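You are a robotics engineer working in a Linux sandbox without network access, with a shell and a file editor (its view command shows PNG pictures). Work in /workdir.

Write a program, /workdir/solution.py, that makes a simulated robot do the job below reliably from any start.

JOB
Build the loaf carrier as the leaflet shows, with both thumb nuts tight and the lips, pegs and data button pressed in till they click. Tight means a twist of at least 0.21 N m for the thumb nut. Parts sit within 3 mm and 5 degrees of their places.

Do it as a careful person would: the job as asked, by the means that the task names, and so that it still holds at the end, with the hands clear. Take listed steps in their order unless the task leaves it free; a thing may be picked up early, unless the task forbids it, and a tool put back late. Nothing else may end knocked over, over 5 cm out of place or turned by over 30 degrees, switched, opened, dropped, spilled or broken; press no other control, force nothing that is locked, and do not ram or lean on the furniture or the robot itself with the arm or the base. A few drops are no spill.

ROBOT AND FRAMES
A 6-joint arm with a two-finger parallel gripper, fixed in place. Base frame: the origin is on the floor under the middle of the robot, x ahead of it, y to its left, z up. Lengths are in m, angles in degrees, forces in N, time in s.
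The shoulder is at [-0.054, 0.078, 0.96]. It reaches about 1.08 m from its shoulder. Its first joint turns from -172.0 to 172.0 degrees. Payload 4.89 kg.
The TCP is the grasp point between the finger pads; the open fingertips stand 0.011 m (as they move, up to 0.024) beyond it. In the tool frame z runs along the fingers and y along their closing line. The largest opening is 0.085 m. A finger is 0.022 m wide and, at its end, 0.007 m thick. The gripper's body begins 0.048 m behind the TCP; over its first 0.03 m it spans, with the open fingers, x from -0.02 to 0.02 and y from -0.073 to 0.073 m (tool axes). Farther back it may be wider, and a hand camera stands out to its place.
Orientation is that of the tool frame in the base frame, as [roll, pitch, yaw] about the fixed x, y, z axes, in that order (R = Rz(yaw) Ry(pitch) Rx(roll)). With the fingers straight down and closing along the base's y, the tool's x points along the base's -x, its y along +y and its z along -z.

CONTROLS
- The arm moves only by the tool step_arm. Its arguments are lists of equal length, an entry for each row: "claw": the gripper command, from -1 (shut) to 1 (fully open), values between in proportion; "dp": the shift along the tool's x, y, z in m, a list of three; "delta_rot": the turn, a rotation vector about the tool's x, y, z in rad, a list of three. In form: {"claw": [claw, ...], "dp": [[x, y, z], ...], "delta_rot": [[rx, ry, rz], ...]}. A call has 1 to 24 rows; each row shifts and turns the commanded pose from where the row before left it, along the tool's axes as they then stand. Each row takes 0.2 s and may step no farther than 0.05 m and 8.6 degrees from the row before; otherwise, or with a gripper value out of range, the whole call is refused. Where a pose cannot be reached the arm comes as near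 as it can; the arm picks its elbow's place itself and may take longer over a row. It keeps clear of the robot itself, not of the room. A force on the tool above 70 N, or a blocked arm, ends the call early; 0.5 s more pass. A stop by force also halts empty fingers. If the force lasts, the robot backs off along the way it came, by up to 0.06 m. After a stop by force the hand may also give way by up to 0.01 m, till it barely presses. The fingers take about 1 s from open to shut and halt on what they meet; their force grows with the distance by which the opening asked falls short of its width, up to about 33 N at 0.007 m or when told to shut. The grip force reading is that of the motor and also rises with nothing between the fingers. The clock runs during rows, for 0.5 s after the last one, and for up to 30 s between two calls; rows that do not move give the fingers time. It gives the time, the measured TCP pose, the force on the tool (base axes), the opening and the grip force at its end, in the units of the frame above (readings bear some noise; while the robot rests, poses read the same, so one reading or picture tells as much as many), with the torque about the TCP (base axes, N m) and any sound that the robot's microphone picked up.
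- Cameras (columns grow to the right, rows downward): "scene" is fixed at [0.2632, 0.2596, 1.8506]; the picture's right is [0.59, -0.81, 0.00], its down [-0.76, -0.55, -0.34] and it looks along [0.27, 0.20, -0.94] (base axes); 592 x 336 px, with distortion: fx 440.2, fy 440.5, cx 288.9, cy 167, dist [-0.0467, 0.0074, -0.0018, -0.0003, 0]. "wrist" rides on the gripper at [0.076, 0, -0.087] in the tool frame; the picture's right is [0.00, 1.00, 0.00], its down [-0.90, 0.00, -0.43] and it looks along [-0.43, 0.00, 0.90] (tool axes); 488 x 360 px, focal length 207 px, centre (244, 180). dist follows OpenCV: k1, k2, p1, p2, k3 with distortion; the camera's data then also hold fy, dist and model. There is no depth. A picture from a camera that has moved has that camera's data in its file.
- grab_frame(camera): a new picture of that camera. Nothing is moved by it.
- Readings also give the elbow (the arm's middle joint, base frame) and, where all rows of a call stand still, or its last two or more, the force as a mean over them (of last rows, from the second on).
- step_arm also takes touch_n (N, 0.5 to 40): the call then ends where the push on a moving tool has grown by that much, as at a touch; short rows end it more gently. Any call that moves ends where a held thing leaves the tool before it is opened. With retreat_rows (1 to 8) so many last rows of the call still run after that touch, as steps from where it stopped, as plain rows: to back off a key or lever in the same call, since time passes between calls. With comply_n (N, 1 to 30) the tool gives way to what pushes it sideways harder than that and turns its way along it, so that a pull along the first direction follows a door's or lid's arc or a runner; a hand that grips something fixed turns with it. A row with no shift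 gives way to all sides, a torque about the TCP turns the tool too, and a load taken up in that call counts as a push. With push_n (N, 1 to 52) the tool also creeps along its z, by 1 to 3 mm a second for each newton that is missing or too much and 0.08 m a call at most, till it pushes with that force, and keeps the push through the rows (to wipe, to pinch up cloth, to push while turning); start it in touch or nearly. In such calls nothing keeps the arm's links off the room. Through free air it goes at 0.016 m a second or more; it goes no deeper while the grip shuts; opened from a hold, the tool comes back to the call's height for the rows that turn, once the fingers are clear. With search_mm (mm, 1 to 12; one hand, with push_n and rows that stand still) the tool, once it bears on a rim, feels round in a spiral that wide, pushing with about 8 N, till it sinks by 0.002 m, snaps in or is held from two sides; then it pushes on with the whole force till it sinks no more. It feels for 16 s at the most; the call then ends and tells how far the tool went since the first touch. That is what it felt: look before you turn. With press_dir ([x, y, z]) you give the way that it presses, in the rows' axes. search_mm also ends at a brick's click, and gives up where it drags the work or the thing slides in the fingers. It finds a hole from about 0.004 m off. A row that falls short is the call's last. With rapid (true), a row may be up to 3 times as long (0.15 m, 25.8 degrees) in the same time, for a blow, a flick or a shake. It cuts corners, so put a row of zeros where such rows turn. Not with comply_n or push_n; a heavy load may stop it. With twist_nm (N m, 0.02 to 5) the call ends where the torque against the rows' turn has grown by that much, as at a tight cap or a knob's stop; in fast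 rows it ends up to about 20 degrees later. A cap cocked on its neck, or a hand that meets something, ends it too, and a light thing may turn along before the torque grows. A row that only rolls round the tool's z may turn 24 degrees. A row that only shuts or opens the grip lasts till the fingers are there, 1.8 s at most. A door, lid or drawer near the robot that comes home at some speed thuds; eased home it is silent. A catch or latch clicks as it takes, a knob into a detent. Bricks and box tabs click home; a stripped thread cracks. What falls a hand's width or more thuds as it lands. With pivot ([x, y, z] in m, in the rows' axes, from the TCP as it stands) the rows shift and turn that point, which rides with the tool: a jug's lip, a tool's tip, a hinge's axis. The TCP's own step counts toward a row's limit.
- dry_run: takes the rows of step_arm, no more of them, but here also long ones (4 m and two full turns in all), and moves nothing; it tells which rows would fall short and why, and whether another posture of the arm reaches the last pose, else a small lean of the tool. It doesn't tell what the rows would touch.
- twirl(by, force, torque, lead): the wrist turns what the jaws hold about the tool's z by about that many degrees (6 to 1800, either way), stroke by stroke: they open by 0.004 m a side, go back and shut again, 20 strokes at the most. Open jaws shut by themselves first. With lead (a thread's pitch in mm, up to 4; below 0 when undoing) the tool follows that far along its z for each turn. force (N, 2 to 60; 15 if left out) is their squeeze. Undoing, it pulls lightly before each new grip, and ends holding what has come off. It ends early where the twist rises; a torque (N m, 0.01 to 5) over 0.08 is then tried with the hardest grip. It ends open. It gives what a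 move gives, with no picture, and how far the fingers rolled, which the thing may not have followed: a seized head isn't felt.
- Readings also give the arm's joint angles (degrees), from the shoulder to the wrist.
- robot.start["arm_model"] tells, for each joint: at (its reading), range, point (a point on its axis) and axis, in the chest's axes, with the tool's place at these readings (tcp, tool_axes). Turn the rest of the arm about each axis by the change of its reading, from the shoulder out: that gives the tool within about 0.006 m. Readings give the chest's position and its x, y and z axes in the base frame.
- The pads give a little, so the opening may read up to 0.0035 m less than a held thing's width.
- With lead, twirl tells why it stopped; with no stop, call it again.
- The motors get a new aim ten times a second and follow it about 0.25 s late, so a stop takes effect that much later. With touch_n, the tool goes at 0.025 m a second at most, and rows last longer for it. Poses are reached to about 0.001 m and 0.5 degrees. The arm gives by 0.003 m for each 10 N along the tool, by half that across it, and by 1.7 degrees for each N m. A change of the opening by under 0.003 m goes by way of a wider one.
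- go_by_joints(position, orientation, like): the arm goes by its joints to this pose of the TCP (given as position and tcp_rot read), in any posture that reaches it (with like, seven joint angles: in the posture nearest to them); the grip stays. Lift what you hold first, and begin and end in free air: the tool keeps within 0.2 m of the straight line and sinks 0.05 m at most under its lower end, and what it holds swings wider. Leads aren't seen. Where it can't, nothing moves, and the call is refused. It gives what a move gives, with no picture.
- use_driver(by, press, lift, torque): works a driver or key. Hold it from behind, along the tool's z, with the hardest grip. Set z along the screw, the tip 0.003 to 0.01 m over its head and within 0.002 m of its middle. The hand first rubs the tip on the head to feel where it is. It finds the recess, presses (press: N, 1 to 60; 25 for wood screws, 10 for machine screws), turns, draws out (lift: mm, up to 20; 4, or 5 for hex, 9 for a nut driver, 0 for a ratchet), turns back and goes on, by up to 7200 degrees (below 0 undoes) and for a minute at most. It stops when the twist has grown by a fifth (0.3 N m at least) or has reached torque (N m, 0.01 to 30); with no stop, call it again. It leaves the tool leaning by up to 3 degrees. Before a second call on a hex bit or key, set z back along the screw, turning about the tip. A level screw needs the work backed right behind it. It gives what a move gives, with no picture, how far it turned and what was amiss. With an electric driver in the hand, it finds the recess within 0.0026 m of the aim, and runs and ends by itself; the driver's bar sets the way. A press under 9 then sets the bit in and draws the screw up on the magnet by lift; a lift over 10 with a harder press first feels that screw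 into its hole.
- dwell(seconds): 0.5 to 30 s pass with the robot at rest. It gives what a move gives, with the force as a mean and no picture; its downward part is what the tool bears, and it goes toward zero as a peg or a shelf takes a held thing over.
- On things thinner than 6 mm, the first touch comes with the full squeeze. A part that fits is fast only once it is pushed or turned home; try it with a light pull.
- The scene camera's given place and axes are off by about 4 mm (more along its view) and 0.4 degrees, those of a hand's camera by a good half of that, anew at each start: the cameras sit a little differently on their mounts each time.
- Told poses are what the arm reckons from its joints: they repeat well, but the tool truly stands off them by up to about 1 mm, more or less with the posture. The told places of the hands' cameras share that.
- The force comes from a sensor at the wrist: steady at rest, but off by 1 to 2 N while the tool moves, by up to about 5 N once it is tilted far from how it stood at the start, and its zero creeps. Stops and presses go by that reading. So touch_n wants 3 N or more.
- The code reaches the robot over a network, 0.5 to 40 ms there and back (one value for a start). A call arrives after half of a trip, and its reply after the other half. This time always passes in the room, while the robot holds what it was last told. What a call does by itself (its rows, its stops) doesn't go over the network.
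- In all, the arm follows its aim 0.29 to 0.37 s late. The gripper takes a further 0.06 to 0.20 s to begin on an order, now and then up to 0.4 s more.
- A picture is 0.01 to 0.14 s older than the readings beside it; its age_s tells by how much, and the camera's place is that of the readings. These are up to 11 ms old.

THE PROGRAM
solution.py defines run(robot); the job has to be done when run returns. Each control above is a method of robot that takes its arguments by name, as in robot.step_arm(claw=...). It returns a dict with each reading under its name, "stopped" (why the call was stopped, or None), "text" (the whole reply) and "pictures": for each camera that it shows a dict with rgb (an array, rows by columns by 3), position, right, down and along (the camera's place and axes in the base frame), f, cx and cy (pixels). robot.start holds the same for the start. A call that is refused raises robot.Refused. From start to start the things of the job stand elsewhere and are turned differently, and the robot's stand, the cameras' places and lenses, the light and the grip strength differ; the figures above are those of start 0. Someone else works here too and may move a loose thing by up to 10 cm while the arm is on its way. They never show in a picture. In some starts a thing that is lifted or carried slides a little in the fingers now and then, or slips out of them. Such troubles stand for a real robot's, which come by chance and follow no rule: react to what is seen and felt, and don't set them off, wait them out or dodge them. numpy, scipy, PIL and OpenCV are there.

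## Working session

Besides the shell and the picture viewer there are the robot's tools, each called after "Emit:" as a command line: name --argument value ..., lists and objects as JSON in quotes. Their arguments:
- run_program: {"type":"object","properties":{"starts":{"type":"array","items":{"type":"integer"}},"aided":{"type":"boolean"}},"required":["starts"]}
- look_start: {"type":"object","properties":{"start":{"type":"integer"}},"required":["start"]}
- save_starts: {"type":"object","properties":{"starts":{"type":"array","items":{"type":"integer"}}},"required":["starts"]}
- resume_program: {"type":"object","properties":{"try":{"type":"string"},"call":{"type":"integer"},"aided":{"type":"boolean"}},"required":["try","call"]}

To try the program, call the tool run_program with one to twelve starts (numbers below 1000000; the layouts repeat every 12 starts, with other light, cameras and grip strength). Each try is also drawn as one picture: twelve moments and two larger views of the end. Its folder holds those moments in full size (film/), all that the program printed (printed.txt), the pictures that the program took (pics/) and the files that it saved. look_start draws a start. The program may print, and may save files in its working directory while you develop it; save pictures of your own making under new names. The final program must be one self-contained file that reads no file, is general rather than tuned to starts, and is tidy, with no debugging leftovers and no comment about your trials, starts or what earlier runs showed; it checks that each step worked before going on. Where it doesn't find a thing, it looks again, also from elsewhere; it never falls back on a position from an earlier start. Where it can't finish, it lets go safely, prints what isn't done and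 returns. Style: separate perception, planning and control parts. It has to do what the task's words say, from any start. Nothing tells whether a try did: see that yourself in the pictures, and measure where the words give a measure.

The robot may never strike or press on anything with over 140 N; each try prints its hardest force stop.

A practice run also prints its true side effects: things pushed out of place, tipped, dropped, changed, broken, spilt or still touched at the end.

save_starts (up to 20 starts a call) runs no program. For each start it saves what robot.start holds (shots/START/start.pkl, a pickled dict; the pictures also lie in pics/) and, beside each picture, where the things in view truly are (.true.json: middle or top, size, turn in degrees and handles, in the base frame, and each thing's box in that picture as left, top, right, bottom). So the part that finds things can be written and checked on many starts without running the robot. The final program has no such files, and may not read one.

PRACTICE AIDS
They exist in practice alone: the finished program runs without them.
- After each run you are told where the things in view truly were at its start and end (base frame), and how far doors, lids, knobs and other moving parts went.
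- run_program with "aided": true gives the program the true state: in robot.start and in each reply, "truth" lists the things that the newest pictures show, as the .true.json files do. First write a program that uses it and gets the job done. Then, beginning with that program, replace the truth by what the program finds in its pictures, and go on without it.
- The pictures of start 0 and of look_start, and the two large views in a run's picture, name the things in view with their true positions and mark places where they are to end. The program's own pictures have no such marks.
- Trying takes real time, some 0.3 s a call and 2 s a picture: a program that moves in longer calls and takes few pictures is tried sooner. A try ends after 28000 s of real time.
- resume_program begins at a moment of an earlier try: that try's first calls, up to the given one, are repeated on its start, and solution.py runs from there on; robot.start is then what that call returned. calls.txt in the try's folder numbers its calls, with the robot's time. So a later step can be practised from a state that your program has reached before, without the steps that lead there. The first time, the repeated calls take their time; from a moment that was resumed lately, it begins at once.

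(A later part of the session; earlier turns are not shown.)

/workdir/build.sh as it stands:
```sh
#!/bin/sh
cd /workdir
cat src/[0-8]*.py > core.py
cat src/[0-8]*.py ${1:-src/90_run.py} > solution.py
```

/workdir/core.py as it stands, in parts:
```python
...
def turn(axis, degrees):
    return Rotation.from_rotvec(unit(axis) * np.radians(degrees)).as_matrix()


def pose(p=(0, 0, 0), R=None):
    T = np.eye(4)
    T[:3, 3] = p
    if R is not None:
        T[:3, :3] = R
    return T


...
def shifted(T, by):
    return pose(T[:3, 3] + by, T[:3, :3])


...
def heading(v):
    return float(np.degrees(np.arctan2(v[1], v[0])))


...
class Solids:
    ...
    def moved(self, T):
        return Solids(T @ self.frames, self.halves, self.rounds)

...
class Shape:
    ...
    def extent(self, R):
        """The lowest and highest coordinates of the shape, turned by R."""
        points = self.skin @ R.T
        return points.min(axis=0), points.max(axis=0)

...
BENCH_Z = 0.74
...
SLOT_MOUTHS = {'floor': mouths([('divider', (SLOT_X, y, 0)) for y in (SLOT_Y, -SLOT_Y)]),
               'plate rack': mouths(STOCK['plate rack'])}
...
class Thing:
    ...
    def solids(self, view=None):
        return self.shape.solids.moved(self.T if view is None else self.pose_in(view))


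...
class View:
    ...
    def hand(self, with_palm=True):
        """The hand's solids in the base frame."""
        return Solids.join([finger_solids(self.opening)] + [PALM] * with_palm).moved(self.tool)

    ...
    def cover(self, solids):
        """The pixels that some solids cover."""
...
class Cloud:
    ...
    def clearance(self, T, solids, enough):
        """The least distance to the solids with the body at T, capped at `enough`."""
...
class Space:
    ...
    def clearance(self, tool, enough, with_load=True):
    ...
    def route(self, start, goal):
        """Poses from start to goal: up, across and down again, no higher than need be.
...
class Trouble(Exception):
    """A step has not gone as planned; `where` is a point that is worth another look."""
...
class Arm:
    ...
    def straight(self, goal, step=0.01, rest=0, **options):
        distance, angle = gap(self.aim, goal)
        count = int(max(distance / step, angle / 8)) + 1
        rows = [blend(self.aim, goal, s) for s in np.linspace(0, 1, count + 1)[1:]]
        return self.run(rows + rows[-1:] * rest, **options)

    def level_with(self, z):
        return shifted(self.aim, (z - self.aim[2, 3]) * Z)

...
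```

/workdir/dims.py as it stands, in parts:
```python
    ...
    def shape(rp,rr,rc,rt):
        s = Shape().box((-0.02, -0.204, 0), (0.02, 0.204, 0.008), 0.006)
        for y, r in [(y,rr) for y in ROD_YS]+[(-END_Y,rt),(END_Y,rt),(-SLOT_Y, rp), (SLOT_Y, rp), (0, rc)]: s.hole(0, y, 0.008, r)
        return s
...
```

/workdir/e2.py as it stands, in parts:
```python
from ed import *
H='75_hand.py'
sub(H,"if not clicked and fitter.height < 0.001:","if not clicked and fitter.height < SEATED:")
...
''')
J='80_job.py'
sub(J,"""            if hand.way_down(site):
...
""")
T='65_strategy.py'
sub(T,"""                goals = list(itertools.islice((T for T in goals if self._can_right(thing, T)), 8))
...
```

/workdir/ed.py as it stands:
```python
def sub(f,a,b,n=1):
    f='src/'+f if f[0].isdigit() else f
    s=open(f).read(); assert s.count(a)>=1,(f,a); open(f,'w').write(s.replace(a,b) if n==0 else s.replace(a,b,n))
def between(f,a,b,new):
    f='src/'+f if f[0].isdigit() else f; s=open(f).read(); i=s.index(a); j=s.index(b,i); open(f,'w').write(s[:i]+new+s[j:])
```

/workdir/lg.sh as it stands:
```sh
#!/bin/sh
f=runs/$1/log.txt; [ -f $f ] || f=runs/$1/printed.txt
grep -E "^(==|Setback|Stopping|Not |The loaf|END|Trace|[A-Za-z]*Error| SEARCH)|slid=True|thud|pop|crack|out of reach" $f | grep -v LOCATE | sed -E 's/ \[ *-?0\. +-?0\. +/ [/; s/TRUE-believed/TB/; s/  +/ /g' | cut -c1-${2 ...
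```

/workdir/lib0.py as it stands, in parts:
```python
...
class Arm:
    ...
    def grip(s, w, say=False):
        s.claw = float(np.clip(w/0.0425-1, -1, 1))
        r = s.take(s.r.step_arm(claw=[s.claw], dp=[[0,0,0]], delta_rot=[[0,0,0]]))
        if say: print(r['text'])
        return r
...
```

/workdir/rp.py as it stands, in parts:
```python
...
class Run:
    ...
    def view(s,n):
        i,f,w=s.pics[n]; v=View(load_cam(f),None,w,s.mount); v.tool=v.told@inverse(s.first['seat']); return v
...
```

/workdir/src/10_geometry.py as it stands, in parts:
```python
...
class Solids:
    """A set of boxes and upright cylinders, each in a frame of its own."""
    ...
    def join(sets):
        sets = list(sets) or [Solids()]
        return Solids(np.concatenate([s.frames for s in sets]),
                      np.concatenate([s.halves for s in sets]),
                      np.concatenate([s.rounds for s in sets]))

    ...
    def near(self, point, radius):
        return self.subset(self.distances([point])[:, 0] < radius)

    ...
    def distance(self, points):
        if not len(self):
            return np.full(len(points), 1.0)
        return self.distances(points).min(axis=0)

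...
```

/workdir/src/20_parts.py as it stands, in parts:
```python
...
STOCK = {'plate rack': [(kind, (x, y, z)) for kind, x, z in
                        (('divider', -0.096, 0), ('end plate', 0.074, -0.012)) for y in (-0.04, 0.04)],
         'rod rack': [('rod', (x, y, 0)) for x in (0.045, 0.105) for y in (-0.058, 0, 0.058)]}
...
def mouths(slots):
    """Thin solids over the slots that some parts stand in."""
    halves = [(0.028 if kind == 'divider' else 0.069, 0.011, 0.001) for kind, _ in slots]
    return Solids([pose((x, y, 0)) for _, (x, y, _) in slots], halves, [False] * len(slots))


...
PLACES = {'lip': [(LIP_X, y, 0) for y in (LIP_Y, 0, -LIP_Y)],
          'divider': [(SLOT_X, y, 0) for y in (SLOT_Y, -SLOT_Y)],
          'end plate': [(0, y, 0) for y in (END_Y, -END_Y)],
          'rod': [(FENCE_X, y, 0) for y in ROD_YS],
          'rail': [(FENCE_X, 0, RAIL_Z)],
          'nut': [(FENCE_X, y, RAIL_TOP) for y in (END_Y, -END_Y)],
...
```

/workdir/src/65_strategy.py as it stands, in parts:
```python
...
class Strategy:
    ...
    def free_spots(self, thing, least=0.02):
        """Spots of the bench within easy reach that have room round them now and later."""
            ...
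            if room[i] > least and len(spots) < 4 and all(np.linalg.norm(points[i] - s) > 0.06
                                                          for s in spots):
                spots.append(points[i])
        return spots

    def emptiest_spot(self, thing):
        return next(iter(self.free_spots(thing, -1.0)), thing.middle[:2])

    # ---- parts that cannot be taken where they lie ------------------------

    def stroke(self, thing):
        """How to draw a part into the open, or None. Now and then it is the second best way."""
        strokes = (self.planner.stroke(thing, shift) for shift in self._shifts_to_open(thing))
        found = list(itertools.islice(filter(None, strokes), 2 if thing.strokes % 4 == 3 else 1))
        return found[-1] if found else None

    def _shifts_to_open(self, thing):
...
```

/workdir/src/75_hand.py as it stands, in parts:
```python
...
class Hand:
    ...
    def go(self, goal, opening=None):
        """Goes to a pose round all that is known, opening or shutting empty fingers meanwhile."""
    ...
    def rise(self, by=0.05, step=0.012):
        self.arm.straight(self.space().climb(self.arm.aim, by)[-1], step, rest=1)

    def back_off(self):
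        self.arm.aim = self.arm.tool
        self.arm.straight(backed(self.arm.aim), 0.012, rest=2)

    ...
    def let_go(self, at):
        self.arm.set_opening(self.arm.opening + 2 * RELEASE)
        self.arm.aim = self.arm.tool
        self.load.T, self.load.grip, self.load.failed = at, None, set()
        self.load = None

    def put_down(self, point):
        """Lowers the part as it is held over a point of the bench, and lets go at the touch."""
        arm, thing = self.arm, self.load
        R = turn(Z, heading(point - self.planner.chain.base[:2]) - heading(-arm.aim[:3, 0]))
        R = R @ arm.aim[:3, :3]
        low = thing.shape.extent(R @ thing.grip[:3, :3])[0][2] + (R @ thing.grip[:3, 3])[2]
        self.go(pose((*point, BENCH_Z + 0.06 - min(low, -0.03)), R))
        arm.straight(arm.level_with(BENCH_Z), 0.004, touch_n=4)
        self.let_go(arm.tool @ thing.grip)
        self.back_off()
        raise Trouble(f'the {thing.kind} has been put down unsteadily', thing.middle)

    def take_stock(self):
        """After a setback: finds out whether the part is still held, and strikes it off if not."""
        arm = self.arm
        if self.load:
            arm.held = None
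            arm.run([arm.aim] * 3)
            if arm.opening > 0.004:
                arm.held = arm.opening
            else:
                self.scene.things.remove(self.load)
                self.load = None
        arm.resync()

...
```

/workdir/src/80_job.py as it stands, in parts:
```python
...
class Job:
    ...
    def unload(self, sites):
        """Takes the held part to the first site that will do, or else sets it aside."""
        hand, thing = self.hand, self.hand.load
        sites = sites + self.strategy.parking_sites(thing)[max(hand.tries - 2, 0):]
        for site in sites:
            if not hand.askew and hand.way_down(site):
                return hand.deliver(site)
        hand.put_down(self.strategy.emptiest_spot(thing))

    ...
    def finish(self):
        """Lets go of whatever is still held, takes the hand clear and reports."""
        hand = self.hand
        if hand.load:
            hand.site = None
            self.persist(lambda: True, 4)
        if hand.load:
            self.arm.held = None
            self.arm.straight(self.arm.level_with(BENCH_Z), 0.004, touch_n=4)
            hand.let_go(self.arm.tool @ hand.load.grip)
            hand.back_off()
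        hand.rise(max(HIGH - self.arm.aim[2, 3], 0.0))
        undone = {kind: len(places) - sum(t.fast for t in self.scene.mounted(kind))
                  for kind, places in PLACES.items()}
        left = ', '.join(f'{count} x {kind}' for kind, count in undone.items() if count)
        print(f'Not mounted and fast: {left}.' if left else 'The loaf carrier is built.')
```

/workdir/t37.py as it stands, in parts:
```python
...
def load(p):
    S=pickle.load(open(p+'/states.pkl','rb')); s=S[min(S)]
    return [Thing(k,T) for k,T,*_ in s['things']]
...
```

```bash
cd /workdir; python - <<'EOF'
from ed import *
between('75_hand.py','    def put_down(self, point):','    def take_stock','''    def put_down(self, points):
        """Lowers the part as it is held and lets go at the touch: over one of some points of
        the bench, or else right here."""
        arm, thing, space = self.arm, self.load, self.space()
        self.rise(0.03)
        for swing, point in itertools.product((0, 50, -50, 100, -100, 180), points):
            outward = heading(point - self.planner.chain.base[:2])
            R = turn(Z, outward + swing - heading(-arm.aim[:3, 0])) @ arm.aim[:3, :3]
            low = thing.shape.extent(R @ thing.grip[:3, :3])[0][2] + (R @ thing.grip[:3, 3])[2]
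            over = pose((*point, BENCH_Z + 0.06 - min(low, -0.03)), R)
            if space.clearance(shifted(over, -0.04 * Z), 0.01) > 0.005 and space.route(arm.aim, over):
                self.go(over)
                break
        self.lower_and_release()
        raise Trouble(f'the {thing.kind} has been put down unsteadily', thing.middle)

    def lower_and_release(self):
        arm = self.arm
        arm.held = None
        arm.straight(arm.level_with(BENCH_Z), 0.004, touch_n=4)
        self.let_go(arm.tool @ self.load.grip)
        self.back_off()

''')
sub('80_job.py','hand.put_down(self.strategy.emptiest_spot(thing))','hand.put_down(self.strategy.free_spots(thing, -1.0))')
sub('80_job.py','''            self.arm.held = None
            self.arm.straight(self.arm.level_with(BENCH_Z), 0.004, touch_n=4)
            hand.let_go(self.arm.tool @ hand.load.grip)
            hand.back_off()
''','''            hand.lower_and_release()
''')
between('65_strategy.py','    def emptiest_spot','    # ---- parts that cannot','')
EOF
grep -n emptiest src/*; cat src/40_find.py | sed -n 215,552p
```

```text
    """How far a point lies inside an outline."""
    return cv2.pointPolygonTest(outline, (float(point[0]), float(point[1])), True)


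def nearest_views(views, point, count):
    """The views that show a point from nearest by."""
    def shows(view):
        pixel, depth = view.project(point)
        return view.inside(pixel, depth, 10) and not view.hand_mask()[int(pixel[1]), int(pixel[0])]
    return sorted(filter(shows, views), key=lambda v: np.linalg.norm(v.eye - point))[:count]


def slid(reach, step, rise=0.0, spin=0.0, tilt=0.0):
    """Offsets for a sweep; the angles go in steps of a third of their reach."""
    return grid((reach, step), (reach, step), (rise, step), (tilt, tilt / 2), (tilt, tilt / 2),
                (spin, spin / 3))


def directions(count):
    """Directions spread evenly over the sphere."""
    z = 1 - (2 * np.arange(count) + 1) / count
    a = np.arange(count) * np.pi * (3 - np.sqrt(5))
    return np.stack([np.sqrt(1 - z * z) * np.cos(a), np.sqrt(1 - z * z) * np.sin(a), z], 1)


STAY = np.eye(4)[None]
POOR_MATCH, GOOD_MATCH, FINE_MATCH, SURE_MATCH = 0.3, 0.5, 0.6, 0.85


class Finder:
    """Finds things in a set of views."""

    def __init__(self, palette, views, known):
        self.palette, self.views, self.known, self._left = palette, views, known, {}

    def left(self, view):
        key = (id(view), len(self.known))
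        if key not in self._left:
            self._left[key] = Leftovers(self.palette, view, self.known)
        return self._left[key]

    def overview(self, low, high, cell):
        return Overview(self.views, [self.left(v).colours for v in self.views], LOW, low, high, cell)

    def fixture(self, kind, shape, overview, bench):
        """The pose of a large thing that lies flat on the bench; None if it is not seen."""
        colours = COLOURS[kind] + {'rod rack': [DARK], 'plate rack': [DARK, BLUE, LIGHT]}.get(kind, [])
        peaks = [p for p in overview.peaks(colours, *footprint(kind, (0, 0, 1)))
                 if within(bench, p[1]) > 0.02]
        level = BENCH_Z + {'leaflet': 0, 'rail': REST_HEIGHT}.get(kind, PLATE)
        reach = 0.04 if kind == 'leaflet' else 0.009
        found = []
        for score, point, yaw in peaks[:6 if kind == 'leaflet' else 3]:
            for flip in (0,) if kind in ('rail', 'leaflet') else (0, 180):
                thing = Thing(kind, pose((*point, level), turn(Z, yaw + flip)), shape)
                sweep(thing, self.views, self.known, motions(slid(reach, reach / 4, spin=3), thing.middle))
                fit({thing: on_bench(thing, rise=0.0005)}, self.views, self.known, (4, 2.5, 1.5))
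                found.append((score * sweep(thing, self.views, self.known, STAY), thing.T))
        match, T = max(found, key=lambda f: f[0], default=(0, None))
        return pose((*T[:2, 3], level), turn(Z, heading(T[:3, 0]))) if match > 0.15 else None

    def parts(self, kind, count, bench):
        """Loose parts of a kind, the best matches first; it looks no further than for `count`."""
        found = [] if kind == 'rod' else self._by_colour(kind, count, bench)
        if sum(t.match > GOOD_MATCH for t in found) < count:
            found = distinct(found + self._by_edges(kind, lambda point: within(bench, point) > 0.012))
        return [t for t in found if t.match > GOOD_MATCH or within(bench, t.middle) > 0.015]

    def part_at(self, kind, point):
        """The part of a kind that lies at about a point of the bench, or None."""
        found = [] if kind == 'rod' else distinct([self._identify(kind, point)])
        if not any(t.match > FINE_MATCH for t in found):
            found = distinct(found + self._by_edges(kind, lambda p: np.linalg.norm(p[:2] - point) < 0.08))
        return next(iter(found), None)

    def _by_colour(self, kind, count, bench):
        overview = self.overview(bench.min(axis=0)[0] - 0.03, bench.max(axis=0)[0] + 0.03, 0.003)
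        peaks = []
        for up, rank in RESTS[kind]:
            if up.sum() > 0:
                peaks += [(score - 0.15 * rank, point) for score, point, _ in
                          overview.peaks(COLOURS[kind], *footprint(kind, tuple(up)))]
        spots, found = [], []
        for _, point in sorted(peaks, key=lambda peak: -peak[0]):
            if within(bench, point) > -0.003 and all(np.linalg.norm(point - s) > 0.02 for s in spots):
                spots.append(point)
        tries = count + 4
        for point in spots:
            if not tries or sum(t.match > GOOD_MATCH for t in found) >= count:
                break
            if all(t.solids().distance([(*point, t.middle[2])])[0] > 0.004 for t in found):
                tries -= 1
                found = distinct(found + [self._identify(kind, point)])
        return found

    def _bars(self, wanted, radius):
        """The bars at wanted points that several views agree on, as pairs of ends; the best first.
        With no radius they are the edges of something."""
        bars = []
        for view in self.views:
            for line in self.left(view).lines:
                point = view.on_level(line.mean(axis=0), LOW)
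                ends = self.left(view).bars_along(line, radius) if wanted(point) else ()
                if len(ends):
                    views = {view, *nearest_views(self.views, point, 5)}
                    support = sum(self.left(v).support(ends, radius) for v in views) / max(len(views), 3)
                    bars.append((support.max(), ends[support.argmax()]))
        return [ends for support, ends in sorted(bars, key=lambda bar: -bar[0])
                if support > (0.25 if radius else 0.45)]

    def _by_edges(self, kind, wanted):
        """Straight-sided parts at wanted points, however they lean and whatever they lie on."""
        found, tried = [], []
        if kind in STUBBY or kind == 'rail':
            return found
        for a, b in self._bars(wanted, ROD_RADIUS * (kind == 'rod')):
            is_new = kind == 'rod' or all(
                np.linalg.norm(np.cross([a - c, b - c], unit(d - c)), axis=1).max() > 0.004 for c, d in tried)
            explained = any(t.solids().distance([a, b]).max() < 0.0035 for t in found
                            if t and (kind == 'rod' or t.match > FINE_MATCH))
            if is_new and not explained and len(tried) < 8:
                tried.append((a, b))
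                found.append(self._rod_through(a, b) if kind == 'rod' else self._part_along(kind, a, b))
        return found

    def _part_along(self, kind, a, b):
        """The part that has one of its edges along a line and the others on stray lines too."""
        views = nearest_views(self.views, (a + b) / 2, 5)
        others, shape = self._around((a + b)[:2] / 2, views), SHAPES[kind]
        poses, corners = poses_along(shape, a, b), np.unique(np.reshape(shape.lines, (-1, 3)), axis=0)
        poses = poses[(corners @ poses[:, 2, :3].T + poses[:, 2, 3]).min(axis=0) > BENCH_Z - 0.006]
        if not len(poses) or not views:
            return None
        counts = [np.linalg.norm(d - c) // 0.02 + 1 for c, d in shape.lines]
        points = np.array([c + s * (d - c) for (c, d), count in zip(shape.lines, counts)
                           for s in (np.arange(count) + 0.5) / count])
        points = points @ poses[:, :3, :3].transpose(0, 2, 1) + poses[:, None, :3, 3]
        merit = sum(self.left(v).on_lines(points, 3.0).mean(axis=1) for v in views)
        options = []
        for T in poses[np.argsort(-merit)[:300]]:
            thing = Thing(kind, T)
            differs = all(np.abs(t.solids().distance(apply(T, corners))).max() > 0.008 for t in options)
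            if len(options) < 6 and differs and overlap(thing, others) < 0.008:
                options.append(thing)
        for thing in options:
            fit({thing: freedom(0.005, 6, pivot=shape.middle)}, views, others, (4, 3, 2, 1.5))
            self.rate(thing, views, others)
        return max(options, key=lambda t: t.match, default=None)

    def _rod_through(self, a, b):
        """The rod that a piece belongs to: lying on a level near by, or sloping as the piece does."""
        middle, level_axis = (a + b) / 2, unit((b - a) * (1, 1, 0))
        views = nearest_views(self.views, middle, 5)
        others = self._around(middle[:2], views)
        starts = [(middle, unit(b - a), False)]
        starts += [((*middle[:2], level + ROD_RADIUS), level_axis, True) for level in
                   levels(middle[:2], others, 0.05) if abs(level + ROD_RADIUS - middle[2]) < 0.016]
        options = []
        for centre, axis, lies in starts:
            rod = Thing('rod', pose(centre - axis * RAIL_Z / 2, pointing(axis)))
            for reach in (0.05, 0.016):
                if lies:
                    offsets = grid((0.007, 0.0007), *[(0, 1)] * 4, (6, 0.75))
                    offsets[:, :3] = offsets[:, :1] * np.cross(Z, axis)
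                    sweep(rod, views, others, motions(offsets, rod.middle))
                slide_lengthwise(rod, views, others, reach)
                prior = on_bench(rod, 0.003, 4) if lies else freedom(0.003, 4, pivot=rod.shape.middle)
                fit({rod: prior}, views, others, (2, 1.5, 1.2))
                rod.T = pose(rod.p, pointing(rod.T[:3, 2]))
            self.rate(rod, views, others)
            options.append((rod.match + 0.08 * lies, rod))
        return max(options, key=lambda option: option[0])[1]

    def _identify(self, kind, point):
        """Works out how a part lies that is seen near a point of the bench."""
        views = nearest_views(self.views, np.r_[point, LOW], 5)
        if not views:
            return None
        colours = [self.left(v).colours for v in views]
        others = self._around(point, views)
        options, length = [], np.ptp(SHAPES[kind].skin, axis=0).max()
        ups = [up for up, _ in RESTS[kind] if kind != 'lip' or up.sum() > 0]
        for level, up in itertools.product(levels(point, others, max(length / 2, 0.012)), ups):
            low, high = SHAPES[kind].extent(rotation_between(up, Z))
            reach = (high - low).max() / 2 + 0.04
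            local = Overview(views, colours, level + 0.7 * (high - low)[2], point - reach,
                             point + reach, 0.002)
            peaks = [p for p in local.peaks(COLOURS[kind], *footprint(kind, tuple(up)))
                     if np.linalg.norm(p[1] - point) < max(0.025, length / 2)]
            for (_, centre, yaw), flip in itertools.product(peaks[:1], flips(kind, up)):
                thing = Thing(kind, resting(kind, up, centre, yaw + flip, level))
                spin = 0 if is_upright_round(kind, up) else min(24, 0.25 / reach ** 1.5 / 2)
                merit = sweep(thing, views, others, motions(slid(0.0075, 0.0015, spin=spin), thing.middle))
                options.append((merit if kind in STUBBY else slide_lengthwise(thing, views, others), thing))
        options = [t for _, t in sorted(options, key=lambda o: -o[0])[:4]]
        for thing in options:
            fit({thing: on_bench(thing, 0.003, 5, 0.0005)}, views, others, (2, 1.5, 1.2))
            self.rate(thing, views, others)
        options.sort(key=lambda t: -t.match)
        if options and POOR_MATCH / 2 < options[0].match < FINE_MATCH:
            leaning = self._leaning(options[:1 if kind in STUBBY else 2], views, others)
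            if leaning.match > options[0].match + 0.08:
                return leaning
        return next(iter(options), None)

    def _leaning(self, guesses, views, others):
        """The best match among the poses in which a part leans on something."""
        kind, options = guesses[0].kind, []
        for guess in guesses:
            along = long_axis(guess)
            turns = ([pointing(d) for d in directions(90)] if kind in STUBBY else
                     [turn(np.cross(along, Z) + 1e-6 * X, a) @ turn(along, b) @ guess.T[:3, :3]
                      for a in range(-30, 31, 5) for b in range(-30, 31, 15)])
            moves = motions(slid(0.005, 0.0025, rise=0.005 if kind in STUBBY else 0.02), guess.middle)
            for R in turns:
                thing = Thing(kind, pose(guess.middle - R @ guess.shape.middle, R))
                options.append((sweep(thing, views[:3], others, moves), thing))
        options = [t for _, t in sorted(options, key=lambda o: -o[0])[:6]]
        for thing in options:
            for reach, angle in ((0.003, 10), (0.001, 4)):
                slide_lengthwise(thing, views, others, 4 * reach)
                sweep(thing, views, others, motions(slid(reach, reach / 2, reach), thing.middle))
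                sweep(thing, views, others, motions(grid(*[(0, 1)] * 3, *[(angle, angle / 2)] * 3),
                                                    thing.middle))
            fit({thing: freedom(0.003, 6, pivot=thing.shape.middle)}, views, others, (2, 1.5, 1.2))
            if kind in ROUND:
                thing.T = pose(thing.p, pointing(thing.T[:3, 2]))
            self.rate(thing, views, others)
        return max(options, key=lambda t: t.match)

    def _around(self, point, views):
        """The known things that are near a point or may hide it."""
        target = np.r_[point, LOW]
        rays = np.vstack([np.linspace(target, v.eye, 12) for v in views])
        return [t for t in self.known if t.solids().distance(rays).min() < 0.07]

    def rate(self, thing, views, others):
        """Sets a thing's `match`: how well its edges, its colours and the room it needs agree."""
        room = np.clip(1.3 - overlap(thing, others) / 0.006, 0.3, 1)
        balance = 1.0 if is_borne(thing, others) else 0.7
        thing.match = room * balance * self.palette.likeness(thing, views, others)


def poses_along(shape, a, b):
    """The poses of a shape in which one of its edges runs through two points."""
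    poses, rolls = [], np.array([pose(R=turn(Z, roll)) for roll in range(0, 360, 4)])
    for c, d in shape.lines + [edge[::-1] for edge in shape.lines]:
        spare = np.linalg.norm(d - c) - np.linalg.norm(b - a)
        poses += [pose(a, pointing(b - a)) @ rolls @ inverse(pose(c + slide * unit(d - c), pointing(d - c)))
                  for slide in np.arange(min(spare, 0) / 2, spare + 0.004, 0.004)]
    return np.reshape(poses, (-1, 4, 4))


def topped(thing, up):
    """A lip looks the same upside down; of its two poses, the one with its top toward `up`."""
    return thing.T @ TURNED_OVER if thing.kind == 'lip' and thing.T[:3, 2] @ up < 0 else thing.T


def long_axis(thing):
    return thing.T[:3, np.argmax(np.ptp(thing.shape.skin, axis=0))]


def slide_lengthwise(thing, views, others, reach=0.02):
    """Shifts a long part along itself to where its ends fit best; returns the match."""
    slides = np.arange(-reach, reach, 0.001)[:, None] * np.r_[long_axis(thing), 0, 0, 0]
    return sweep(thing, views, others, motions(slides, thing.middle))


def gaps_round(thing, others):
    """The points of a thing's skin, and how far each is from the bench and from other things.
    A rod's tips are left out, as they may be in holes."""
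    solids = Solids.join([BENCH] + [t.solids() for t in others if t is not thing])
    skin = thing.shape.skin
    skin = apply(thing.T, skin[(thing.kind != 'rod') | (np.abs(2 * skin[:, 2] - RAIL_Z) < RAIL_Z)])
    return skin, solids.near(thing.middle, 0.25).distance(skin)


def overlap(thing, others):
    """How deep a thing would stand in the bench or in other things."""
    return max(0.0, -gaps_round(thing, others)[1].min())


def is_borne(thing, others):
    """Tells whether a thing touches others all round below its middle, so that it would stay."""
    skin, gaps = gaps_round(thing, others)
    touching = skin[gaps < 0.004, :2].astype(np.float32)
    return len(touching) > 0 and within(cv2.convexHull(touching), thing.middle) > -0.008


def distinct(candidates):
    """The candidates that match well enough, the best first, without those that clash with better ones."""
    kept = []
    for thing in sorted(filter(None, candidates), key=lambda t: -t.match):
        if thing.match > POOR_MATCH and overlap(thing, kept) < 0.003:
            kept.append(thing)
    return kept


def levels(point, others, reach):
    """The heights of the surfaces near a point that a part could rest on."""
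    heights = [BENCH_Z]
    for thing in others:
        if thing.kind == 'rest' and np.linalg.norm(point - thing.p[:2]) < 0.08:
            heights.append(thing.p[2])
        if thing.kind in ('floor', 'rail', 'rod rack', 'plate rack', 'lip'):
            top = apply(thing.T, thing.shape.solids.subset([0]).skin(1.0))[:, 2].max()
            near = thing.solids().distance([(*point, top - 0.002)])[0]
            if near < reach and all(abs(top - h) > 0.002 for h in heights):
                heights.append(top)
            if near < -0.0019 and thing.kind != 'lip' and inside_rim(thing, point) > 0.02:
                heights = [top]
    return heights


def inside_rim(thing, point):
    """How far a point lies inside the outline of a flat thing."""
    local = apply(inverse(thing.T), (*point, thing.p[2]))
    return (thing.shape.solids.halves[0, :2] - np.abs(local[:2])).min()


def is_upright_round(kind, up):
    return kind in ROUND and abs(up[2]) > 0.9


def flips(kind, up):
    """The turns that leave a part's footprint about the same, but not the part."""
    return (0, 180) if kind == 'end plate' or (kind == 'divider' and up[1]) else (0,)


@lru_cache(maxsize=None)
def stocked(kind):
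    """The shape of a rack together with the parts that stand in it."""
    shape = Shape().add(SHAPES[kind], np.eye(4))
    for part, slot in STOCK.get(kind, ()):
        shape.add(SHAPES[part], pose(slot))
    return shape
```

```bash
cd /workdir; cat src/20_parts.py
```

```text
# ======================================================================
# Parts: their shapes and their places on the carrier floor
# ======================================================================
# The floor's frame lies in the middle of its top face, x toward the fence, z up.

BENCH_Z = 0.74
PLATE = 0.016                       # thickness of the floor and of the racks
REST_HEIGHT = 0.012
FENCE_X, LIP_X, SLOT_X, DOWEL_X = 0.046, -0.057, -0.004, -0.044
END_Y, SLOT_Y, LIP_Y, PIN_Y = 0.196, 0.064, 0.128, 0.034
ROD_YS = (0.16, 0.096, 0.032, -0.032, -0.096, -0.16)
RAIL_Z, RAIL_TOP, TIE_TOP = 0.116, 0.124, 0.141
PIN_HEIGHT, DOWEL_HEIGHT, TIP_LENGTH, STUB = 0.011, 0.016, 0.011, 0.007
NUT_BOSS, NUT_HEIGHT, ROD_RADIUS = 0.007, 0.019, 0.006
PITCH = 1.25                        # mm


def floor_shape():
    s = Shape().box((-0.066, -0.204, -PLATE), (0.066, 0.204, 0), 0.006)
    for y in ROD_YS:
        s.hole(FENCE_X, y, 0, 0.0042)
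    for side in (-1, 1):
        s.loop([(SLOT_X + a * 0.0254, side * SLOT_Y + b * 0.0054, 0)
                for a, b in ((-1, -1), (1, -1), (1, 1), (-1, 1))])
        s.cylinder(FENCE_X, side * END_Y, 0, TIE_TOP, 0.004, rims=(False, True))
        s.cylinder(DOWEL_X, side * END_Y, 0, DOWEL_HEIGHT, 0.003, rims=(False, True))
        for y in (-LIP_Y, 0, LIP_Y):
            s.cylinder(LIP_X, y + side * PIN_Y, 0, PIN_HEIGHT, 0.0025, rims=(False, False))
    return s


def lip_shape():
    s = Shape().box((-0.007, -0.048, 0), (0.007, 0.048, 0.016))
    for y, z in itertools.product((-PIN_Y, PIN_Y), (0, 0.016)):
        s.hole(0, y, z, 0.0027)
    return s


def divider_shape():
    half = [(0.025, -0.011), (0.025, 0), (0.04, 0), (0.04, 0.062), (0.028, 0.074)]
    corners = half + [(-x, z) for x, z in reversed(half)]
    s = Shape().prism([(x, -0.005, z) for x, z in corners], (0, 0.01, 0))
    s.block((-0.04, -0.005, 0), (0.04, 0.005, 0.062))
    s.block((-0.028, -0.005, -0.0), (0.028, 0.005, 0.074))
    s.block((-0.025, -0.005, -0.011), (0.025, 0.005, 0.001))
    for side in (-1, 1):
        s.solid(pose((side * 0.028, 0, 0.062), turn(Y, 45)), (0.00848, 0.005, 0.00848))
    return s


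def end_plate_shape():
    corners = [(-0.066, 0), (0.066, 0), (0.066, 0.116), (-0.022, 0.116), (-0.022, 0.076),
               (-0.066, 0.076)]
    s = Shape().prism([(x, -0.008, z) for x, z in corners], (0, 0.016, 0))
    s.block((-0.066, -0.008, 0), (0.066, 0.008, 0.076))
    s.block((-0.022, -0.008, 0), (0.066, 0.008, 0.116))
    for z in (0, 0.116):
        s.hole(FENCE_X, 0, z, 0.0044)
    for z in (0, 0.076):
        s.hole(DOWEL_X, 0, z, 0.0034)
    return s


def rod_shape():
    s = Shape().cylinder(0, 0, 0, RAIL_Z, ROD_RADIUS)
    s.cylinder(0, 0, RAIL_Z, RAIL_Z + 0.007, 0.004, rims=(True, False))
    s.cylinder(0, 0, -0.007, 0, 0.004, rims=(False, True))
    for z in (-TIP_LENGTH, RAIL_Z + TIP_LENGTH):
        s.circle(0, 0, z, 0.002)
    return s.solid(pose((0, 0, RAIL_Z / 2)), (0.002, 0.002, RAIL_Z / 2 + TIP_LENGTH), True)


def rail_shape():
    s = Shape().box((-0.02, -0.204, 0), (0.02, 0.204, 0.008), 0.006)
    holes = [(y, 0.00465) for y in ROD_YS + (-END_Y, END_Y)]
    for y, r in holes + [(-SLOT_Y, 0.00415), (SLOT_Y, 0.00415), (0, 0.00565)]:
        s.hole(0, y, 0.008, r)
    return s


def nut_shape():
    s = Shape().cylinder(0, 0, NUT_BOSS, NUT_HEIGHT, 0.0158)
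    s.cylinder(0, 0, 0, NUT_BOSS + 0.001, 0.008, rims=(True, False))
    return s.hole(0, 0, NUT_HEIGHT, 0.0039).hole(0, 0, 0, 0.0039)


def peg_shape():
    s = Shape().cylinder(0, 0, -STUB, 0.001, 0.003, rims=(False, False))
    s.cylinder(0, 0, 0, 0.004, 0.01).cylinder(0, 0, 0.003, 0.015, 0.0064, rims=(False, False))
    s.cylinder(0, 0, 0.014, 0.025, 0.01).circle(0, 0, 0.028, 0.007)
    return s.solid(pose((0, 0, 0.0265)), (0.007, 0.007, 0.0015), True)


def button_shape():
    s = Shape().cylinder(0, 0, -STUB, 0.001, 0.0045, rims=(False, False))
    s.cylinder(0, 0, 0, 0.0143, 0.012).circle(0, 0, 0.016, 0.0105)
    return s.solid(pose((0, 0, 0.015)), (0.0105, 0.0105, 0.001), True)


def plate_rack_shape():
    return Shape().box((-0.152, -0.075, -PLATE), (0.152, 0.075, 0), 0.006)


def rod_rack_shape():
    s = Shape().box((-0.13, -0.082, -PLATE), (0.13, 0.082, 0), 0.006)
    return s.hole(-0.03, -0.058, 0, 0.0042).hole(-0.03, 0, 0, 0.0057).hole(-0.03, 0.058, 0, 0.0042)


def rest_shape():
    s = Shape().block((-0.006, -0.125, -0.012), (0.006, 0.125, -0.004))
    for y in (-0.128, 0.128):
        s.box((-0.031, y - 0.005, -0.012), (0.031, y + 0.005, 0))
    return s


def leaflet_shape():
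    """The leaflet leans back on a stand; the frame lies in the middle of its lower edge."""
    lean = turn(Y, 30)
    s = Shape().loop([lean @ (0, y, z) for y, z in
                      ((-0.21, 0), (0.21, 0), (0.21, 0.304), (-0.21, 0.304))], 0.01)
    s.solid(pose(lean @ (0.003, 0, 0.152), lean), (0.003, 0.214, 0.152))
    return s.block((0.008, -0.216, 0), (0.19, 0.216, 0.005))


SHAPES = {'floor': floor_shape(), 'lip': lip_shape(), 'divider': divider_shape(),
          'end plate': end_plate_shape(), 'rod': rod_shape(), 'rail': rail_shape(),
          'nut': nut_shape(), 'peg': peg_shape(), 'button': button_shape(),
          'plate rack': plate_rack_shape(), 'rod rack': rod_rack_shape(),
          'rest': rest_shape(), 'leaflet': leaflet_shape()}

BENCH = Shape().block((-1, -2, BENCH_Z - 0.5), (2, 2, BENCH_Z)).solids

STOCK = {'plate rack': [(kind, (x, y, z)) for kind, x, z in
                        (('divider', -0.096, 0), ('end plate', 0.074, -0.012)) for y in (-0.04, 0.04)],
         'rod rack': [('rod', (x, y, 0)) for x in (0.045, 0.105) for y in (-0.058, 0, 0.058)]}
SLOTS = {'plate rack': STOCK['plate rack'] + [('end plate', (-0.078, 0, 0))],
         'rod rack': STOCK['rod rack'] + [('peg', (-0.03, -0.058, 0)), ('peg', (-0.03, 0.058, 0)),
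                                          ('button', (-0.03, 0, 0))]}


def mouths(slots):
    """Thin solids over the slots that some parts stand in."""
    halves = [(0.028 if kind == 'divider' else 0.069, 0.011, 0.001) for kind, _ in slots]
    return Solids([pose((x, y, 0)) for _, (x, y, _) in slots], halves, [False] * len(slots))


SLOT_MOUTHS = {'floor': mouths([('divider', (SLOT_X, y, 0)) for y in (SLOT_Y, -SLOT_Y)]),
               'plate rack': mouths(STOCK['plate rack'])}

PLACES = {'lip': [(LIP_X, y, 0) for y in (LIP_Y, 0, -LIP_Y)],
          'divider': [(SLOT_X, y, 0) for y in (SLOT_Y, -SLOT_Y)],
          'end plate': [(0, y, 0) for y in (END_Y, -END_Y)],
          'rod': [(FENCE_X, y, 0) for y in ROD_YS],
          'rail': [(FENCE_X, 0, RAIL_Z)],
          'nut': [(FENCE_X, y, RAIL_TOP) for y in (END_Y, -END_Y)],
          'button': [(FENCE_X, 0, RAIL_TOP)],
          'peg': [(FENCE_X, y, RAIL_TOP) for y in (SLOT_Y, -SLOT_Y)]}

# The height above its place at which a part first meets what it goes into or over.
ENTRY = {'lip': PIN_HEIGHT, 'divider': 0.011, 'end plate': TIE_TOP, 'rod': TIP_LENGTH,
         'rail': TIE_TOP - RAIL_Z, 'nut': TIE_TOP - RAIL_TOP, 'peg': STUB, 'button': STUB}

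STUBBY = ('nut', 'peg', 'button')
ROUND = ('rod',) + STUBBY
SNAPS = ('lip', 'peg', 'button')

# The ways in which a part can rest, as the upward direction in its own frame. They are
# ranked by the number of quarter turns in the hand that it takes to set the part upright.
RESTS = {'lip': [(Z, 0), (Y, 1), (-Y, 1), (X, 2), (-Z, 2)],
         'divider': [(Z, 0), (Y, 1)],
         'end plate': [(Z, 0), (-X, 1), (Y, 2), (-Y, 2)],
         'rod': [(X, 1)],
         'rail': [(Z, 0)],
         'nut': [(Z, 0), (X, 1), (-X, 1), (-Z, 2)],
         'peg': [(Z, 0), (X, 1), (-X, 1), (-Z, 2)],
         'button': [(Z, 0), (X, 1), (-X, 1), (-Z, 2)]}
TURNED_OVER = pose((0, 0, 0.016), turn(X, 180))     # the motion that leaves a lip looking the same


def resting(kind, up, point, yaw=0.0, level=BENCH_Z):
    """The pose of a part that rests on a level, with its middle over a point."""
    shape, R = SHAPES[kind], turn(Z, yaw) @ rotation_between(up, Z)
    middle = R @ shape.middle
    return pose((point[0] - middle[0], point[1] - middle[1], level - shape.extent(R)[0][2]), R)


# ---- the hand, in the tool frame --------------------------------------

FULL_OPENING = 0.085
CAMERA_AT = np.array([0.076, 0, -0.087])


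def fingertip_z(opening):
    """How far the fingertips stand beyond the TCP; the linkage swings them on an arc."""
    return 0.011 + np.sqrt(0.0575 ** 2 - (opening / 2 - 0.0057) ** 2) - 0.044


def _bar(shape, a, b, half_x, half_thickness):
    """A flat link between two (y, z) points."""
    a, b = np.array((0, *a)), np.array((0, *b))
    along = unit(b - a)
    shape.solid(pose((a + b) / 2, np.stack([X, np.cross(along, X), along], 1)),
                (half_x, half_thickness, np.linalg.norm(b - a) / 2))


@lru_cache(maxsize=64)
def finger_solids(opening):
    s, tip, y = Shape(), fingertip_z(opening), opening / 2
    shut = 1 - opening / FULL_OPENING
    crank = (0.063 - 0.005 * shut ** 2, -0.088 + 0.024 * shut)
    for k in (-1, 1):
        s.block((-0.011, k * y, tip - 0.0375), (0.011, k * (y + 0.0075), tip))
        s.block((-0.008, k * (y + 0.004), tip - 0.045), (0.008, k * (y + 0.0135), tip - 0.007))
        s.block((-0.014, k * (y + 0.002), tip - 0.055), (0.014, k * (y + 0.031), tip - 0.04))
        _bar(s, (k * 0.013, -0.077), (k * (y + 0.008), tip - 0.044), 0.02, 0.007)
        _bar(s, (k * crank[0], crank[1] - 0.004), (k * (y + 0.025), tip - 0.045), 0.014, 0.007)
        _bar(s, (k * 0.03, -0.083), (k * crank[0], crank[1]), 0.014, 0.008)
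    return s.solids


def pads_shape():
    """The edges of the fully open pads that the hand's camera sees."""
    s = Shape()
    for k in (-1, 1):
        face, inner, outer = k * 0.0427, k * 0.044, k * 0.04923
        s.line((0.011, inner, -0.0265), (0.011, inner, 0.007), 0.005)
        s.line((0.011, outer, -0.0265), (0.011, outer, -0.003), 0.005)
        s.line((0.011, inner, -0.0265), (0.011, outer, -0.0265), 0.002)
        s.line((-0.011, face, -0.0265), (-0.011, face, 0.007), 0.005)
        s.line((-0.008, face, 0.011), (0.008, face, 0.011), 0.004)
    return s


def palm_solids():
    s = Shape().solid(pose((0, 0, -0.125)), (0.038, 0.038, 0.03), True)
    s.block((-0.031, -0.042, -0.1), (0.031, 0.042, -0.07))
    s.block((-0.02, -0.028, -0.075), (0.02, 0.028, -0.047))
    s.block((-0.057, -0.022, -0.13), (-0.025, 0.022, -0.084))
    return s.solids


def camera_solids():
    R = turn(Y, -25.5)
    s = Shape().solid(pose((0.0825, 0, -0.1), R), (0.015, 0.022, 0.015))
    return s.solid(pose((0.058, 0, -0.114), R), (0.025, 0.012, 0.005)).solids


PADS, PALM, CAMERA_BODY = pads_shape(), palm_solids(), camera_solids()
```

```bash
cd /workdir; cat t33.py; grep -n "SLOT_MOUTHS" src/*; sed -n 1,100p src/10_geometry.py | grep -n "def "; grep -n "class Solids" -A75 src/10_geometry.py | grep "def "
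```

```text
# replay of reviews after drops: t33.py kind run ...
from rp import *
import time
def reviews(R):
    for i,l in enumerate(R.L):
        if l.startswith('== DROPPED') or 'held thing left' in l:
            kind=next(parse_thing(x).kind for x in R.L[i::-1] if 'CARRY' in x)
            j=next((k for k in range(i,len(R.L)) if R.L[k].startswith(' found') or 'CARRY' in R.L[k]),None)
            if j is None: continue
            ns=[n for n,(li,f,w) in R.pics.items() if i<li<j]
            if ns and R.L[j].startswith(' found'): yield kind,ns,i,j
def setup(R,kind,ns,i,j):
    e=R.eyes(ns[0]); sc=e.scene
    c=parse_thing(next(x for x in R.L[i::-1] if 'CARRY' in x))
    if sc.loose(kind): sc.things.remove(min(sc.loose(kind),key=lambda t:np.linalg.norm(t.p-c.p)))
    if R.name<'023': sc.things[:]=[t for t in sc.things if not(t.kind=='rod' and tilt(t.T)>80)]
    for x in R.L[i:j]:
        if x.startswith(' floor'): sc.set_floor(parse_thing(x[7:]).T)
    return e,[R.view(n) for n in ns]
if __name__=='__main__':
    ims=[]
    for spec in sys.argv[2:]:
        R=Run(spec)
        for kind,ns,i,j in reviews(R):
            if sys.argv[1] not in('all',kind) and not(sys.argv[1]=='other' and kind!='rod'): continue
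            e,V=setup(R,kind,ns,i,j); t0=time.time()
            f=Finder(e.palette,V,e.scene.things); out=f.parts(kind,max(e.scene.missing(kind),1),e.scene.bench)
            print(spec[-2:],ns[0],kind,'%.1fs'%(time.time()-t0),' | '.join('%s t%.0f m%.2f'%((t.middle*1000).round(),tilt(t.T),t.match) for t in out),'   WAS',re.sub(r' +',' ',R.L[j][7:90]))
            v=nearest_views(V,out[0].middle,1)[0] if out else V[-3]
            im=overlay(v,out,e.scene.things,scale=1)
            for a,b in f.left(v).lines: cv2.line(im,tuple(a.astype(int)),tuple(b.astype(int)),(0,0,255),1)
            ims.append(im)
    if sys.argv[1]=="other": pack(ims,W=1970)
src/20_parts.py:147:SLOT_MOUTHS = {'floor': mouths([('divider', (SLOT_X, y, 0)) for y in (SLOT_Y, -SLOT_Y)]),
src/40_find.py:88:        slots = view.cover(Solids.join(SLOT_MOUTHS[t.kind].moved(t.T) for t in known
src/40_find.py:89:                                       if t.kind in SLOT_MOUTHS))
8:def unit(v):
13:def turn(axis, degrees):
17:def pose(p=(0, 0, 0), R=None):
25:def inverse(T):
29:def apply(T, points):
33:def shifted(T, by):
37:def turned(T, axis, degrees, about=None):
44:def angle_between(a, b):
48:def rotation_between(a, b):
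56:def gap(A, B):
62:def blend(A, B, s):
68:def heading(v):
72:def tilt(T):
76:def pointing(axis):
81:def wrap(degrees, period=360.0):
88:    def __init__(self, frames=(), halves=(), rounds=()):
93:    def __len__(self):
97:    def join(sets):
88-    def __init__(self, frames=(), halves=(), rounds=()):
93-    def __len__(self):
97-    def join(sets):
103-    def moved(self, T):
106-    def grown(self, by):
109-    def subset(self, keep):
112-    def near(self, point, radius):
115-    def tops(self):
118-    def _local(self, points):
122-    def distances(self, points):
132-    def distance(self, points):
137-    def hide(self, eye, points):
158-    def skin(self, spacing):
```

```bash
cd /workdir; ./lg.sh 030_start137 200 | sed -n 1,40p; echo; ./lg.sh 030_start132 200 | sed -n 8,36p
```

```text
== t76 #35 CARRY lip [545.9 329. 739.7] [6.] m0.85 -> floor cost 0.2 lean 0 open 30
== t119 #52 CARRY lip [521.7 603.5 739.8] [6.6] m0.83 -> floor cost 0.2 lean 0 open 30
== DROPPED lip [597. 462. 843.] 5 7
Setback: a part has slipped in the fingers.
== t134 #62 REVIEW [598. 462. 843.]
== t157 #76 CARRY lip [558.7 535.1 738.8] [0.8] m0.89 -> floor cost 1.7 lean 0 open 20
== t181 #92 CARRY lip [837.3 94.4 739.5] [39.8] m0.86 -> floor cost 0.2 lean 0 open 30
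== t212 #110 PULL [-38. -22. 0.]
== t238 #124 CARRY divider [489.7 730.1 755.8] [-0.6] m0.84 -> floor cost 0.1 lean 0 open 26
== t264 #140 CARRY divider [489.4 810. 756. ] [0.4] m0.86 -> floor cost 0.6 lean 15 open 26
== t297 #158 CARRY end plate [659. 729.9 743.9] [0.3] m0.00 -> floor cost 0.5 lean 25 open 32
== DROPPED end plate [ 646. 709. 1054.] 4 6
Setback: a part has slipped in the fingers.
== t314 #168 REVIEW [ 646. 709. 1054.]
== t325 #176 SEARCH
== t557 #251 CARRY end plate [659.1 810. 743.4] [0.3] m0.87 -> floor cost 3.6 lean 55 open 32
 hand slid=True end plate(hand) [74.4 0.4 72.1] [ 179.9 -53.8 -179.8] m0.81 TB [-1.3 -0.9 0.9] yaw -86.0 tilt 0
== t616 #271 RAKE end plate [664.9 741.1 763.9] [57.3 -2.7 -2.9] m0.34 by [-55. -79. 0.] force 0
Setback: the end plate could not be taken where it lay.
== t635 #276 REVIEW [661. 692. 795.]
== t662 #291 RAKE end plate [663.3 742.5 763.9] [57.3 -2.7 -1.3] m0.34 by [-52. -80. 0.] force 0
Setback: the end plate could not be taken where it lay.
== t699 #296 REVIEW [661. 694. 795.]
== t727 #311 RAKE end plate [660.8 743.1 763.8] [57.3 -2.7 -0.1] m0.34 by [-51. -82. 0.] force 0
Setback: the end plate could not be taken where it lay.
== t768 #316 REVIEW [659. 694. 795.]
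== t793 #331 RAKE end plate [658.9 746.4 763.8] [57.3 -2.7 1.2] m0.40 by [-69. 41. 0.] force 12
Setback: the end plate could not be taken where it lay.
== t818 #334 REVIEW [658. 698. 795.]
== t842 #348 SEARCH
Stopping: skip a end plate is nowhere to be seen
Not mounted and fast: 1 x end plate, 6 x rod, 1 x rail, 2 x nut, 1 x button, 2 x peg.
END t1158 calls 450

== t206 #99 CARRY lip [535.1 348.2 746.1] [ -88.2 -90. -111.4] m0.81 -> bench cost 4.8 lean 90 open 32
 hand slid=True lip(hand) [27.9 -8.2 38.9] [-89.9 56.7 -0.1] m0.85 TB [0.5 0.8 1.1] yaw 47.0 tilt 90
== t243 #119 CARRY lip [823. -25.9 788. ] [ 90. 0. -135.] m0.74 -> bench cost 7.7 lean 45 open 30
 hand slid=True lip(hand) [-21.3 -0.2 59.7] [-136.3 -0. 90.1] m0.70 TB [-6.1 -5.7 2. ] yaw 45.0 tilt 1 (1.6s)
== t277 #138 CARRY lip [816.2 -21.2 740. ] [134.8] m0.62 -> floor cost 0.2 lean 0 open 30
== t303 #154 CARRY peg [608.8 197.3 747.3] [-0.] m0.76 -> rod rack cost 0.1 lean 0 open 36
 #162 t320 step_10 [539.8 21.4 914.1] [179.7, 0.0, 165.1] F[0.0, 0.0, 0.1] T[-0.01, 0.0, 0.01] w40.0 heard=thud
== DROPPED peg [541. 22. 915.] 8 10
Setback: a part has slipped in the fingers.
== t323 #164 REVIEW [540. 22. 914.]
== t354 #181 PULL [-18. -16. -0.]
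== t384 #196 CARRY divider [490.4 729.1 755.8] [-0.3] m0.82 -> floor cost 0.1 lean 0 open 26
== DROPPED divider [531. 633. 902.] 3 5
Setback: a part has slipped in the fingers.
== t401 #206 REVIEW [532. 634. 901.]
== t439 #228 CARRY divider [490. 809.2 756. ] [0.3] m0.81 -> floor cost 0.6 lean 15 open 26
Setback: the divider does not look as expected.
== t442 #230 REVIEW [489. 810. 787.]
== t461 #239 CARRY divider [491.2 877.7 760.4] [90. -0. -0.8] m0.39 -> bench cost 7.7 lean 55 open 85
Setback: the divider does not look as expected.
== t474 #241 REVIEW [489. 845. 760.]
== t485 #249 SEARCH
== t785 #359 CARRY divider [490.4 730.3 759.6] [ 90. -0. 180.] m0.83 -> bench cost 8.8 lean 90 open 85
== t825 #376 CARRY divider [753.6 62.4 744.9] [90. -0. 45.] m0.80 -> plate rack cost 8.6 lean 55 open 85
== t856 #395 CARRY divider [491.6 729.1 755.9] [178.3] m0.84 -> floor cost 0.1 lean 0 open 26
 hand slid=True divider(hand) [-0.7 -0. 73.9] [180. -0.2 180. ] m0.82 TB [0.1 0.4 0.1] yaw -88.0 tilt 0
== t882 #411 RAKE divider [486.2 844.6 815.9] [-172.8 3.1 5.2] m0.32 by [-26. 49. 0.] force 0
Setback: the divider could not be taken where it lay.
== t901 #416 REVIEW [484. 848. 785.]
```

```bash
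cd /workdir; python - <<'EOF'
from ed import *
between('20_parts.py','def mouths(slots):','PLACES = {','''def slot_solids(kind, T, depth):
    """Solids that fill the slots in the floor or in the plate rack to a depth; none for other kinds."""
    slots = {'floor': [('divider', p) for p in PLACES['divider']], 'plate rack': STOCK['plate rack']}
    slots = slots.get(kind, [])
    halves = [(0.028 if part == 'divider' else 0.069, 0.011, depth) for part, _ in slots]
    return Solids([T @ pose((x, y, 0)) for _, (x, y, _) in slots], halves, [False] * len(slots))


''')
sub('40_find.py','''    return skin, solids.near(thing.middle, 0.25).distance(skin)
''','''    gaps = solids.near(thing.middle, 0.25).distance(skin)
    if thing.kind in ('divider', 'end plate'):
        slots = Solids.join(slot_solids(t.kind, t.T, 0.013) for t in others)
        gaps[(gaps < 0) & (slots.distance(skin) < 0)] = 0
    return skin, gaps
''')
sub('40_find.py',"""    A rod's tips are left out, as they may be in holes.\"\"\"""","""    A rod's tips may be in holes, and a plate's edge in a slot.\"\"\"""")
EOF
sed -n 80,96p src/40_find.py; sed -n 86,136p src/10_geometry.py
```

```text
class Leftovers:
    """What a view shows that the known things do not account for: straight edges and colours."""

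    def __init__(self, palette, view, known):
        self.view, colours = view, palette.of(view)
        solids = [t.solids(view) for t in known]
        slots = view.cover(Solids.join(SLOT_MOUTHS[t.kind].moved(t.T) for t in known
                                       if t.kind in SLOT_MOUTHS))
        streaked = Solids.join(s.subset(s.rounds | (t.kind in ('leaflet', 'rail', 'rest')))
                               for t, s in zip(known, solids))
        self.lines = self._stray_lines(known, slots | view.cover(streaked.grown(0.001)) | view.hand_mask())
        self.colours = np.where(slots & (colours == DARK), EXPLAINED, colours)
        stray = self.distance_to_lines < 0.004 * view.f / max(view.eye[2] - LOW, 0.05)
        for thing, own in zip(known, solids):
            alike = (np.isin(colours, COLOURS[thing.kind]) & ~stray) | (thing.kind == 'leaflet')
    """A set of boxes and upright cylinders, each in a frame of its own."""

    def __init__(self, frames=(), halves=(), rounds=()):
        self.frames = np.array(frames, float).reshape(-1, 4, 4)
        self.halves = np.array(halves, float).reshape(-1, 3)
        self.rounds = np.array(rounds, bool).reshape(-1)

    def __len__(self):
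        return len(self.rounds)

    @staticmethod
    def join(sets):
        sets = list(sets) or [Solids()]
        return Solids(np.concatenate([s.frames for s in sets]),
                      np.concatenate([s.halves for s in sets]),
                      np.concatenate([s.rounds for s in sets]))

    def moved(self, T):
        return Solids(T @ self.frames, self.halves, self.rounds)

    def grown(self, by):
        return Solids(self.frames, np.maximum(self.halves + by, 1e-5), self.rounds)

    def subset(self, keep):
        return Solids(self.frames[keep], self.halves[keep], self.rounds[keep])

    def near(self, point, radius):
        return self.subset(self.distances([point])[:, 0] < radius)

    def tops(self):
        return self.frames[:, 2, 3] + (np.abs(self.frames[:, 2, :3]) * self.halves).sum(axis=1)

    def _local(self, points):
        offsets = np.asarray(points, float)[None] - self.frames[:, None, :3, 3]
        return offsets @ self.frames[:, :3, :3]

    def distances(self, points):
        """Signed distance from each solid (rows) to each point (columns)."""
        q = np.abs(self._local(points))
        d = q - self.halves[:, None]
        r = self.rounds
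        d[r, :, 0] = np.hypot(q[r, :, 0], q[r, :, 1]) - self.halves[r, None, 0]
        d[r, :, 1] = -1.0
        outside = np.maximum(d, 0)
        return np.sqrt(np.einsum('spk,spk->sp', outside, outside)) + np.minimum(d.max(axis=2), 0)

    def distance(self, points):
        if not len(self):
            return np.full(len(points), 1.0)
        return self.distances(points).min(axis=0)
```

```bash
cd /workdir; python - <<'EOF'
from ed import *
sub('40_find.py','''        slots = view.cover(Solids.join(SLOT_MOUTHS[t.kind].moved(t.T) for t in known
                                       if t.kind in SLOT_MOUTHS))
''','''        slots = view.cover(Solids.join(slot_solids(t.kind, t.T, 0.001) for t in known))
''')
EOF
./build.sh devrun.py; python t33.py other 030_start137 030_start132 028_start109 2>&1 | tail -20
```

```text
37 64 lip 3.0s [559. 535. 747.] t0 m0.89    WAS lip [558.7 535.1 738.8] [ 0. -0. 0.8] m0.89 (2.8s)
37 170 end plate 60.2s [660. 694. 790.] t48 m0.88    WAS  (57.7s)
32 47 lip 1.8s [543. 346. 746.] t90 m0.82    WAS lip [535. 348.6 746.3] [160.5 -90. 0. ] m0.82 (1.8s)
32 166 peg 0.8s [513. -36. 749.] t90 m0.69    WAS peg [502.9 -34.1 749.5] [11.1 90. 0. ] m0.69
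32 208 divider 1.3s [490. 762. 760.] t90 m0.84    WAS divider [490.5 730.2 759.6] [ 90. -0. 180.] m0.84 (1.6s)
32 866 button 1.4s [732. 293. 751.] t90 m0.71    WAS button [731.5 297.5 751.4] [81.1 90. 0. ] m0.71
09 59 lip 1.8s [655. 452. 747.] t0 m0.89    WAS lip [654.8 452. 739.1] [-0. -0. 1.9] m0.89 (2.5s)
09 224 end plate 38.0s     WAS  (31.9s)
```

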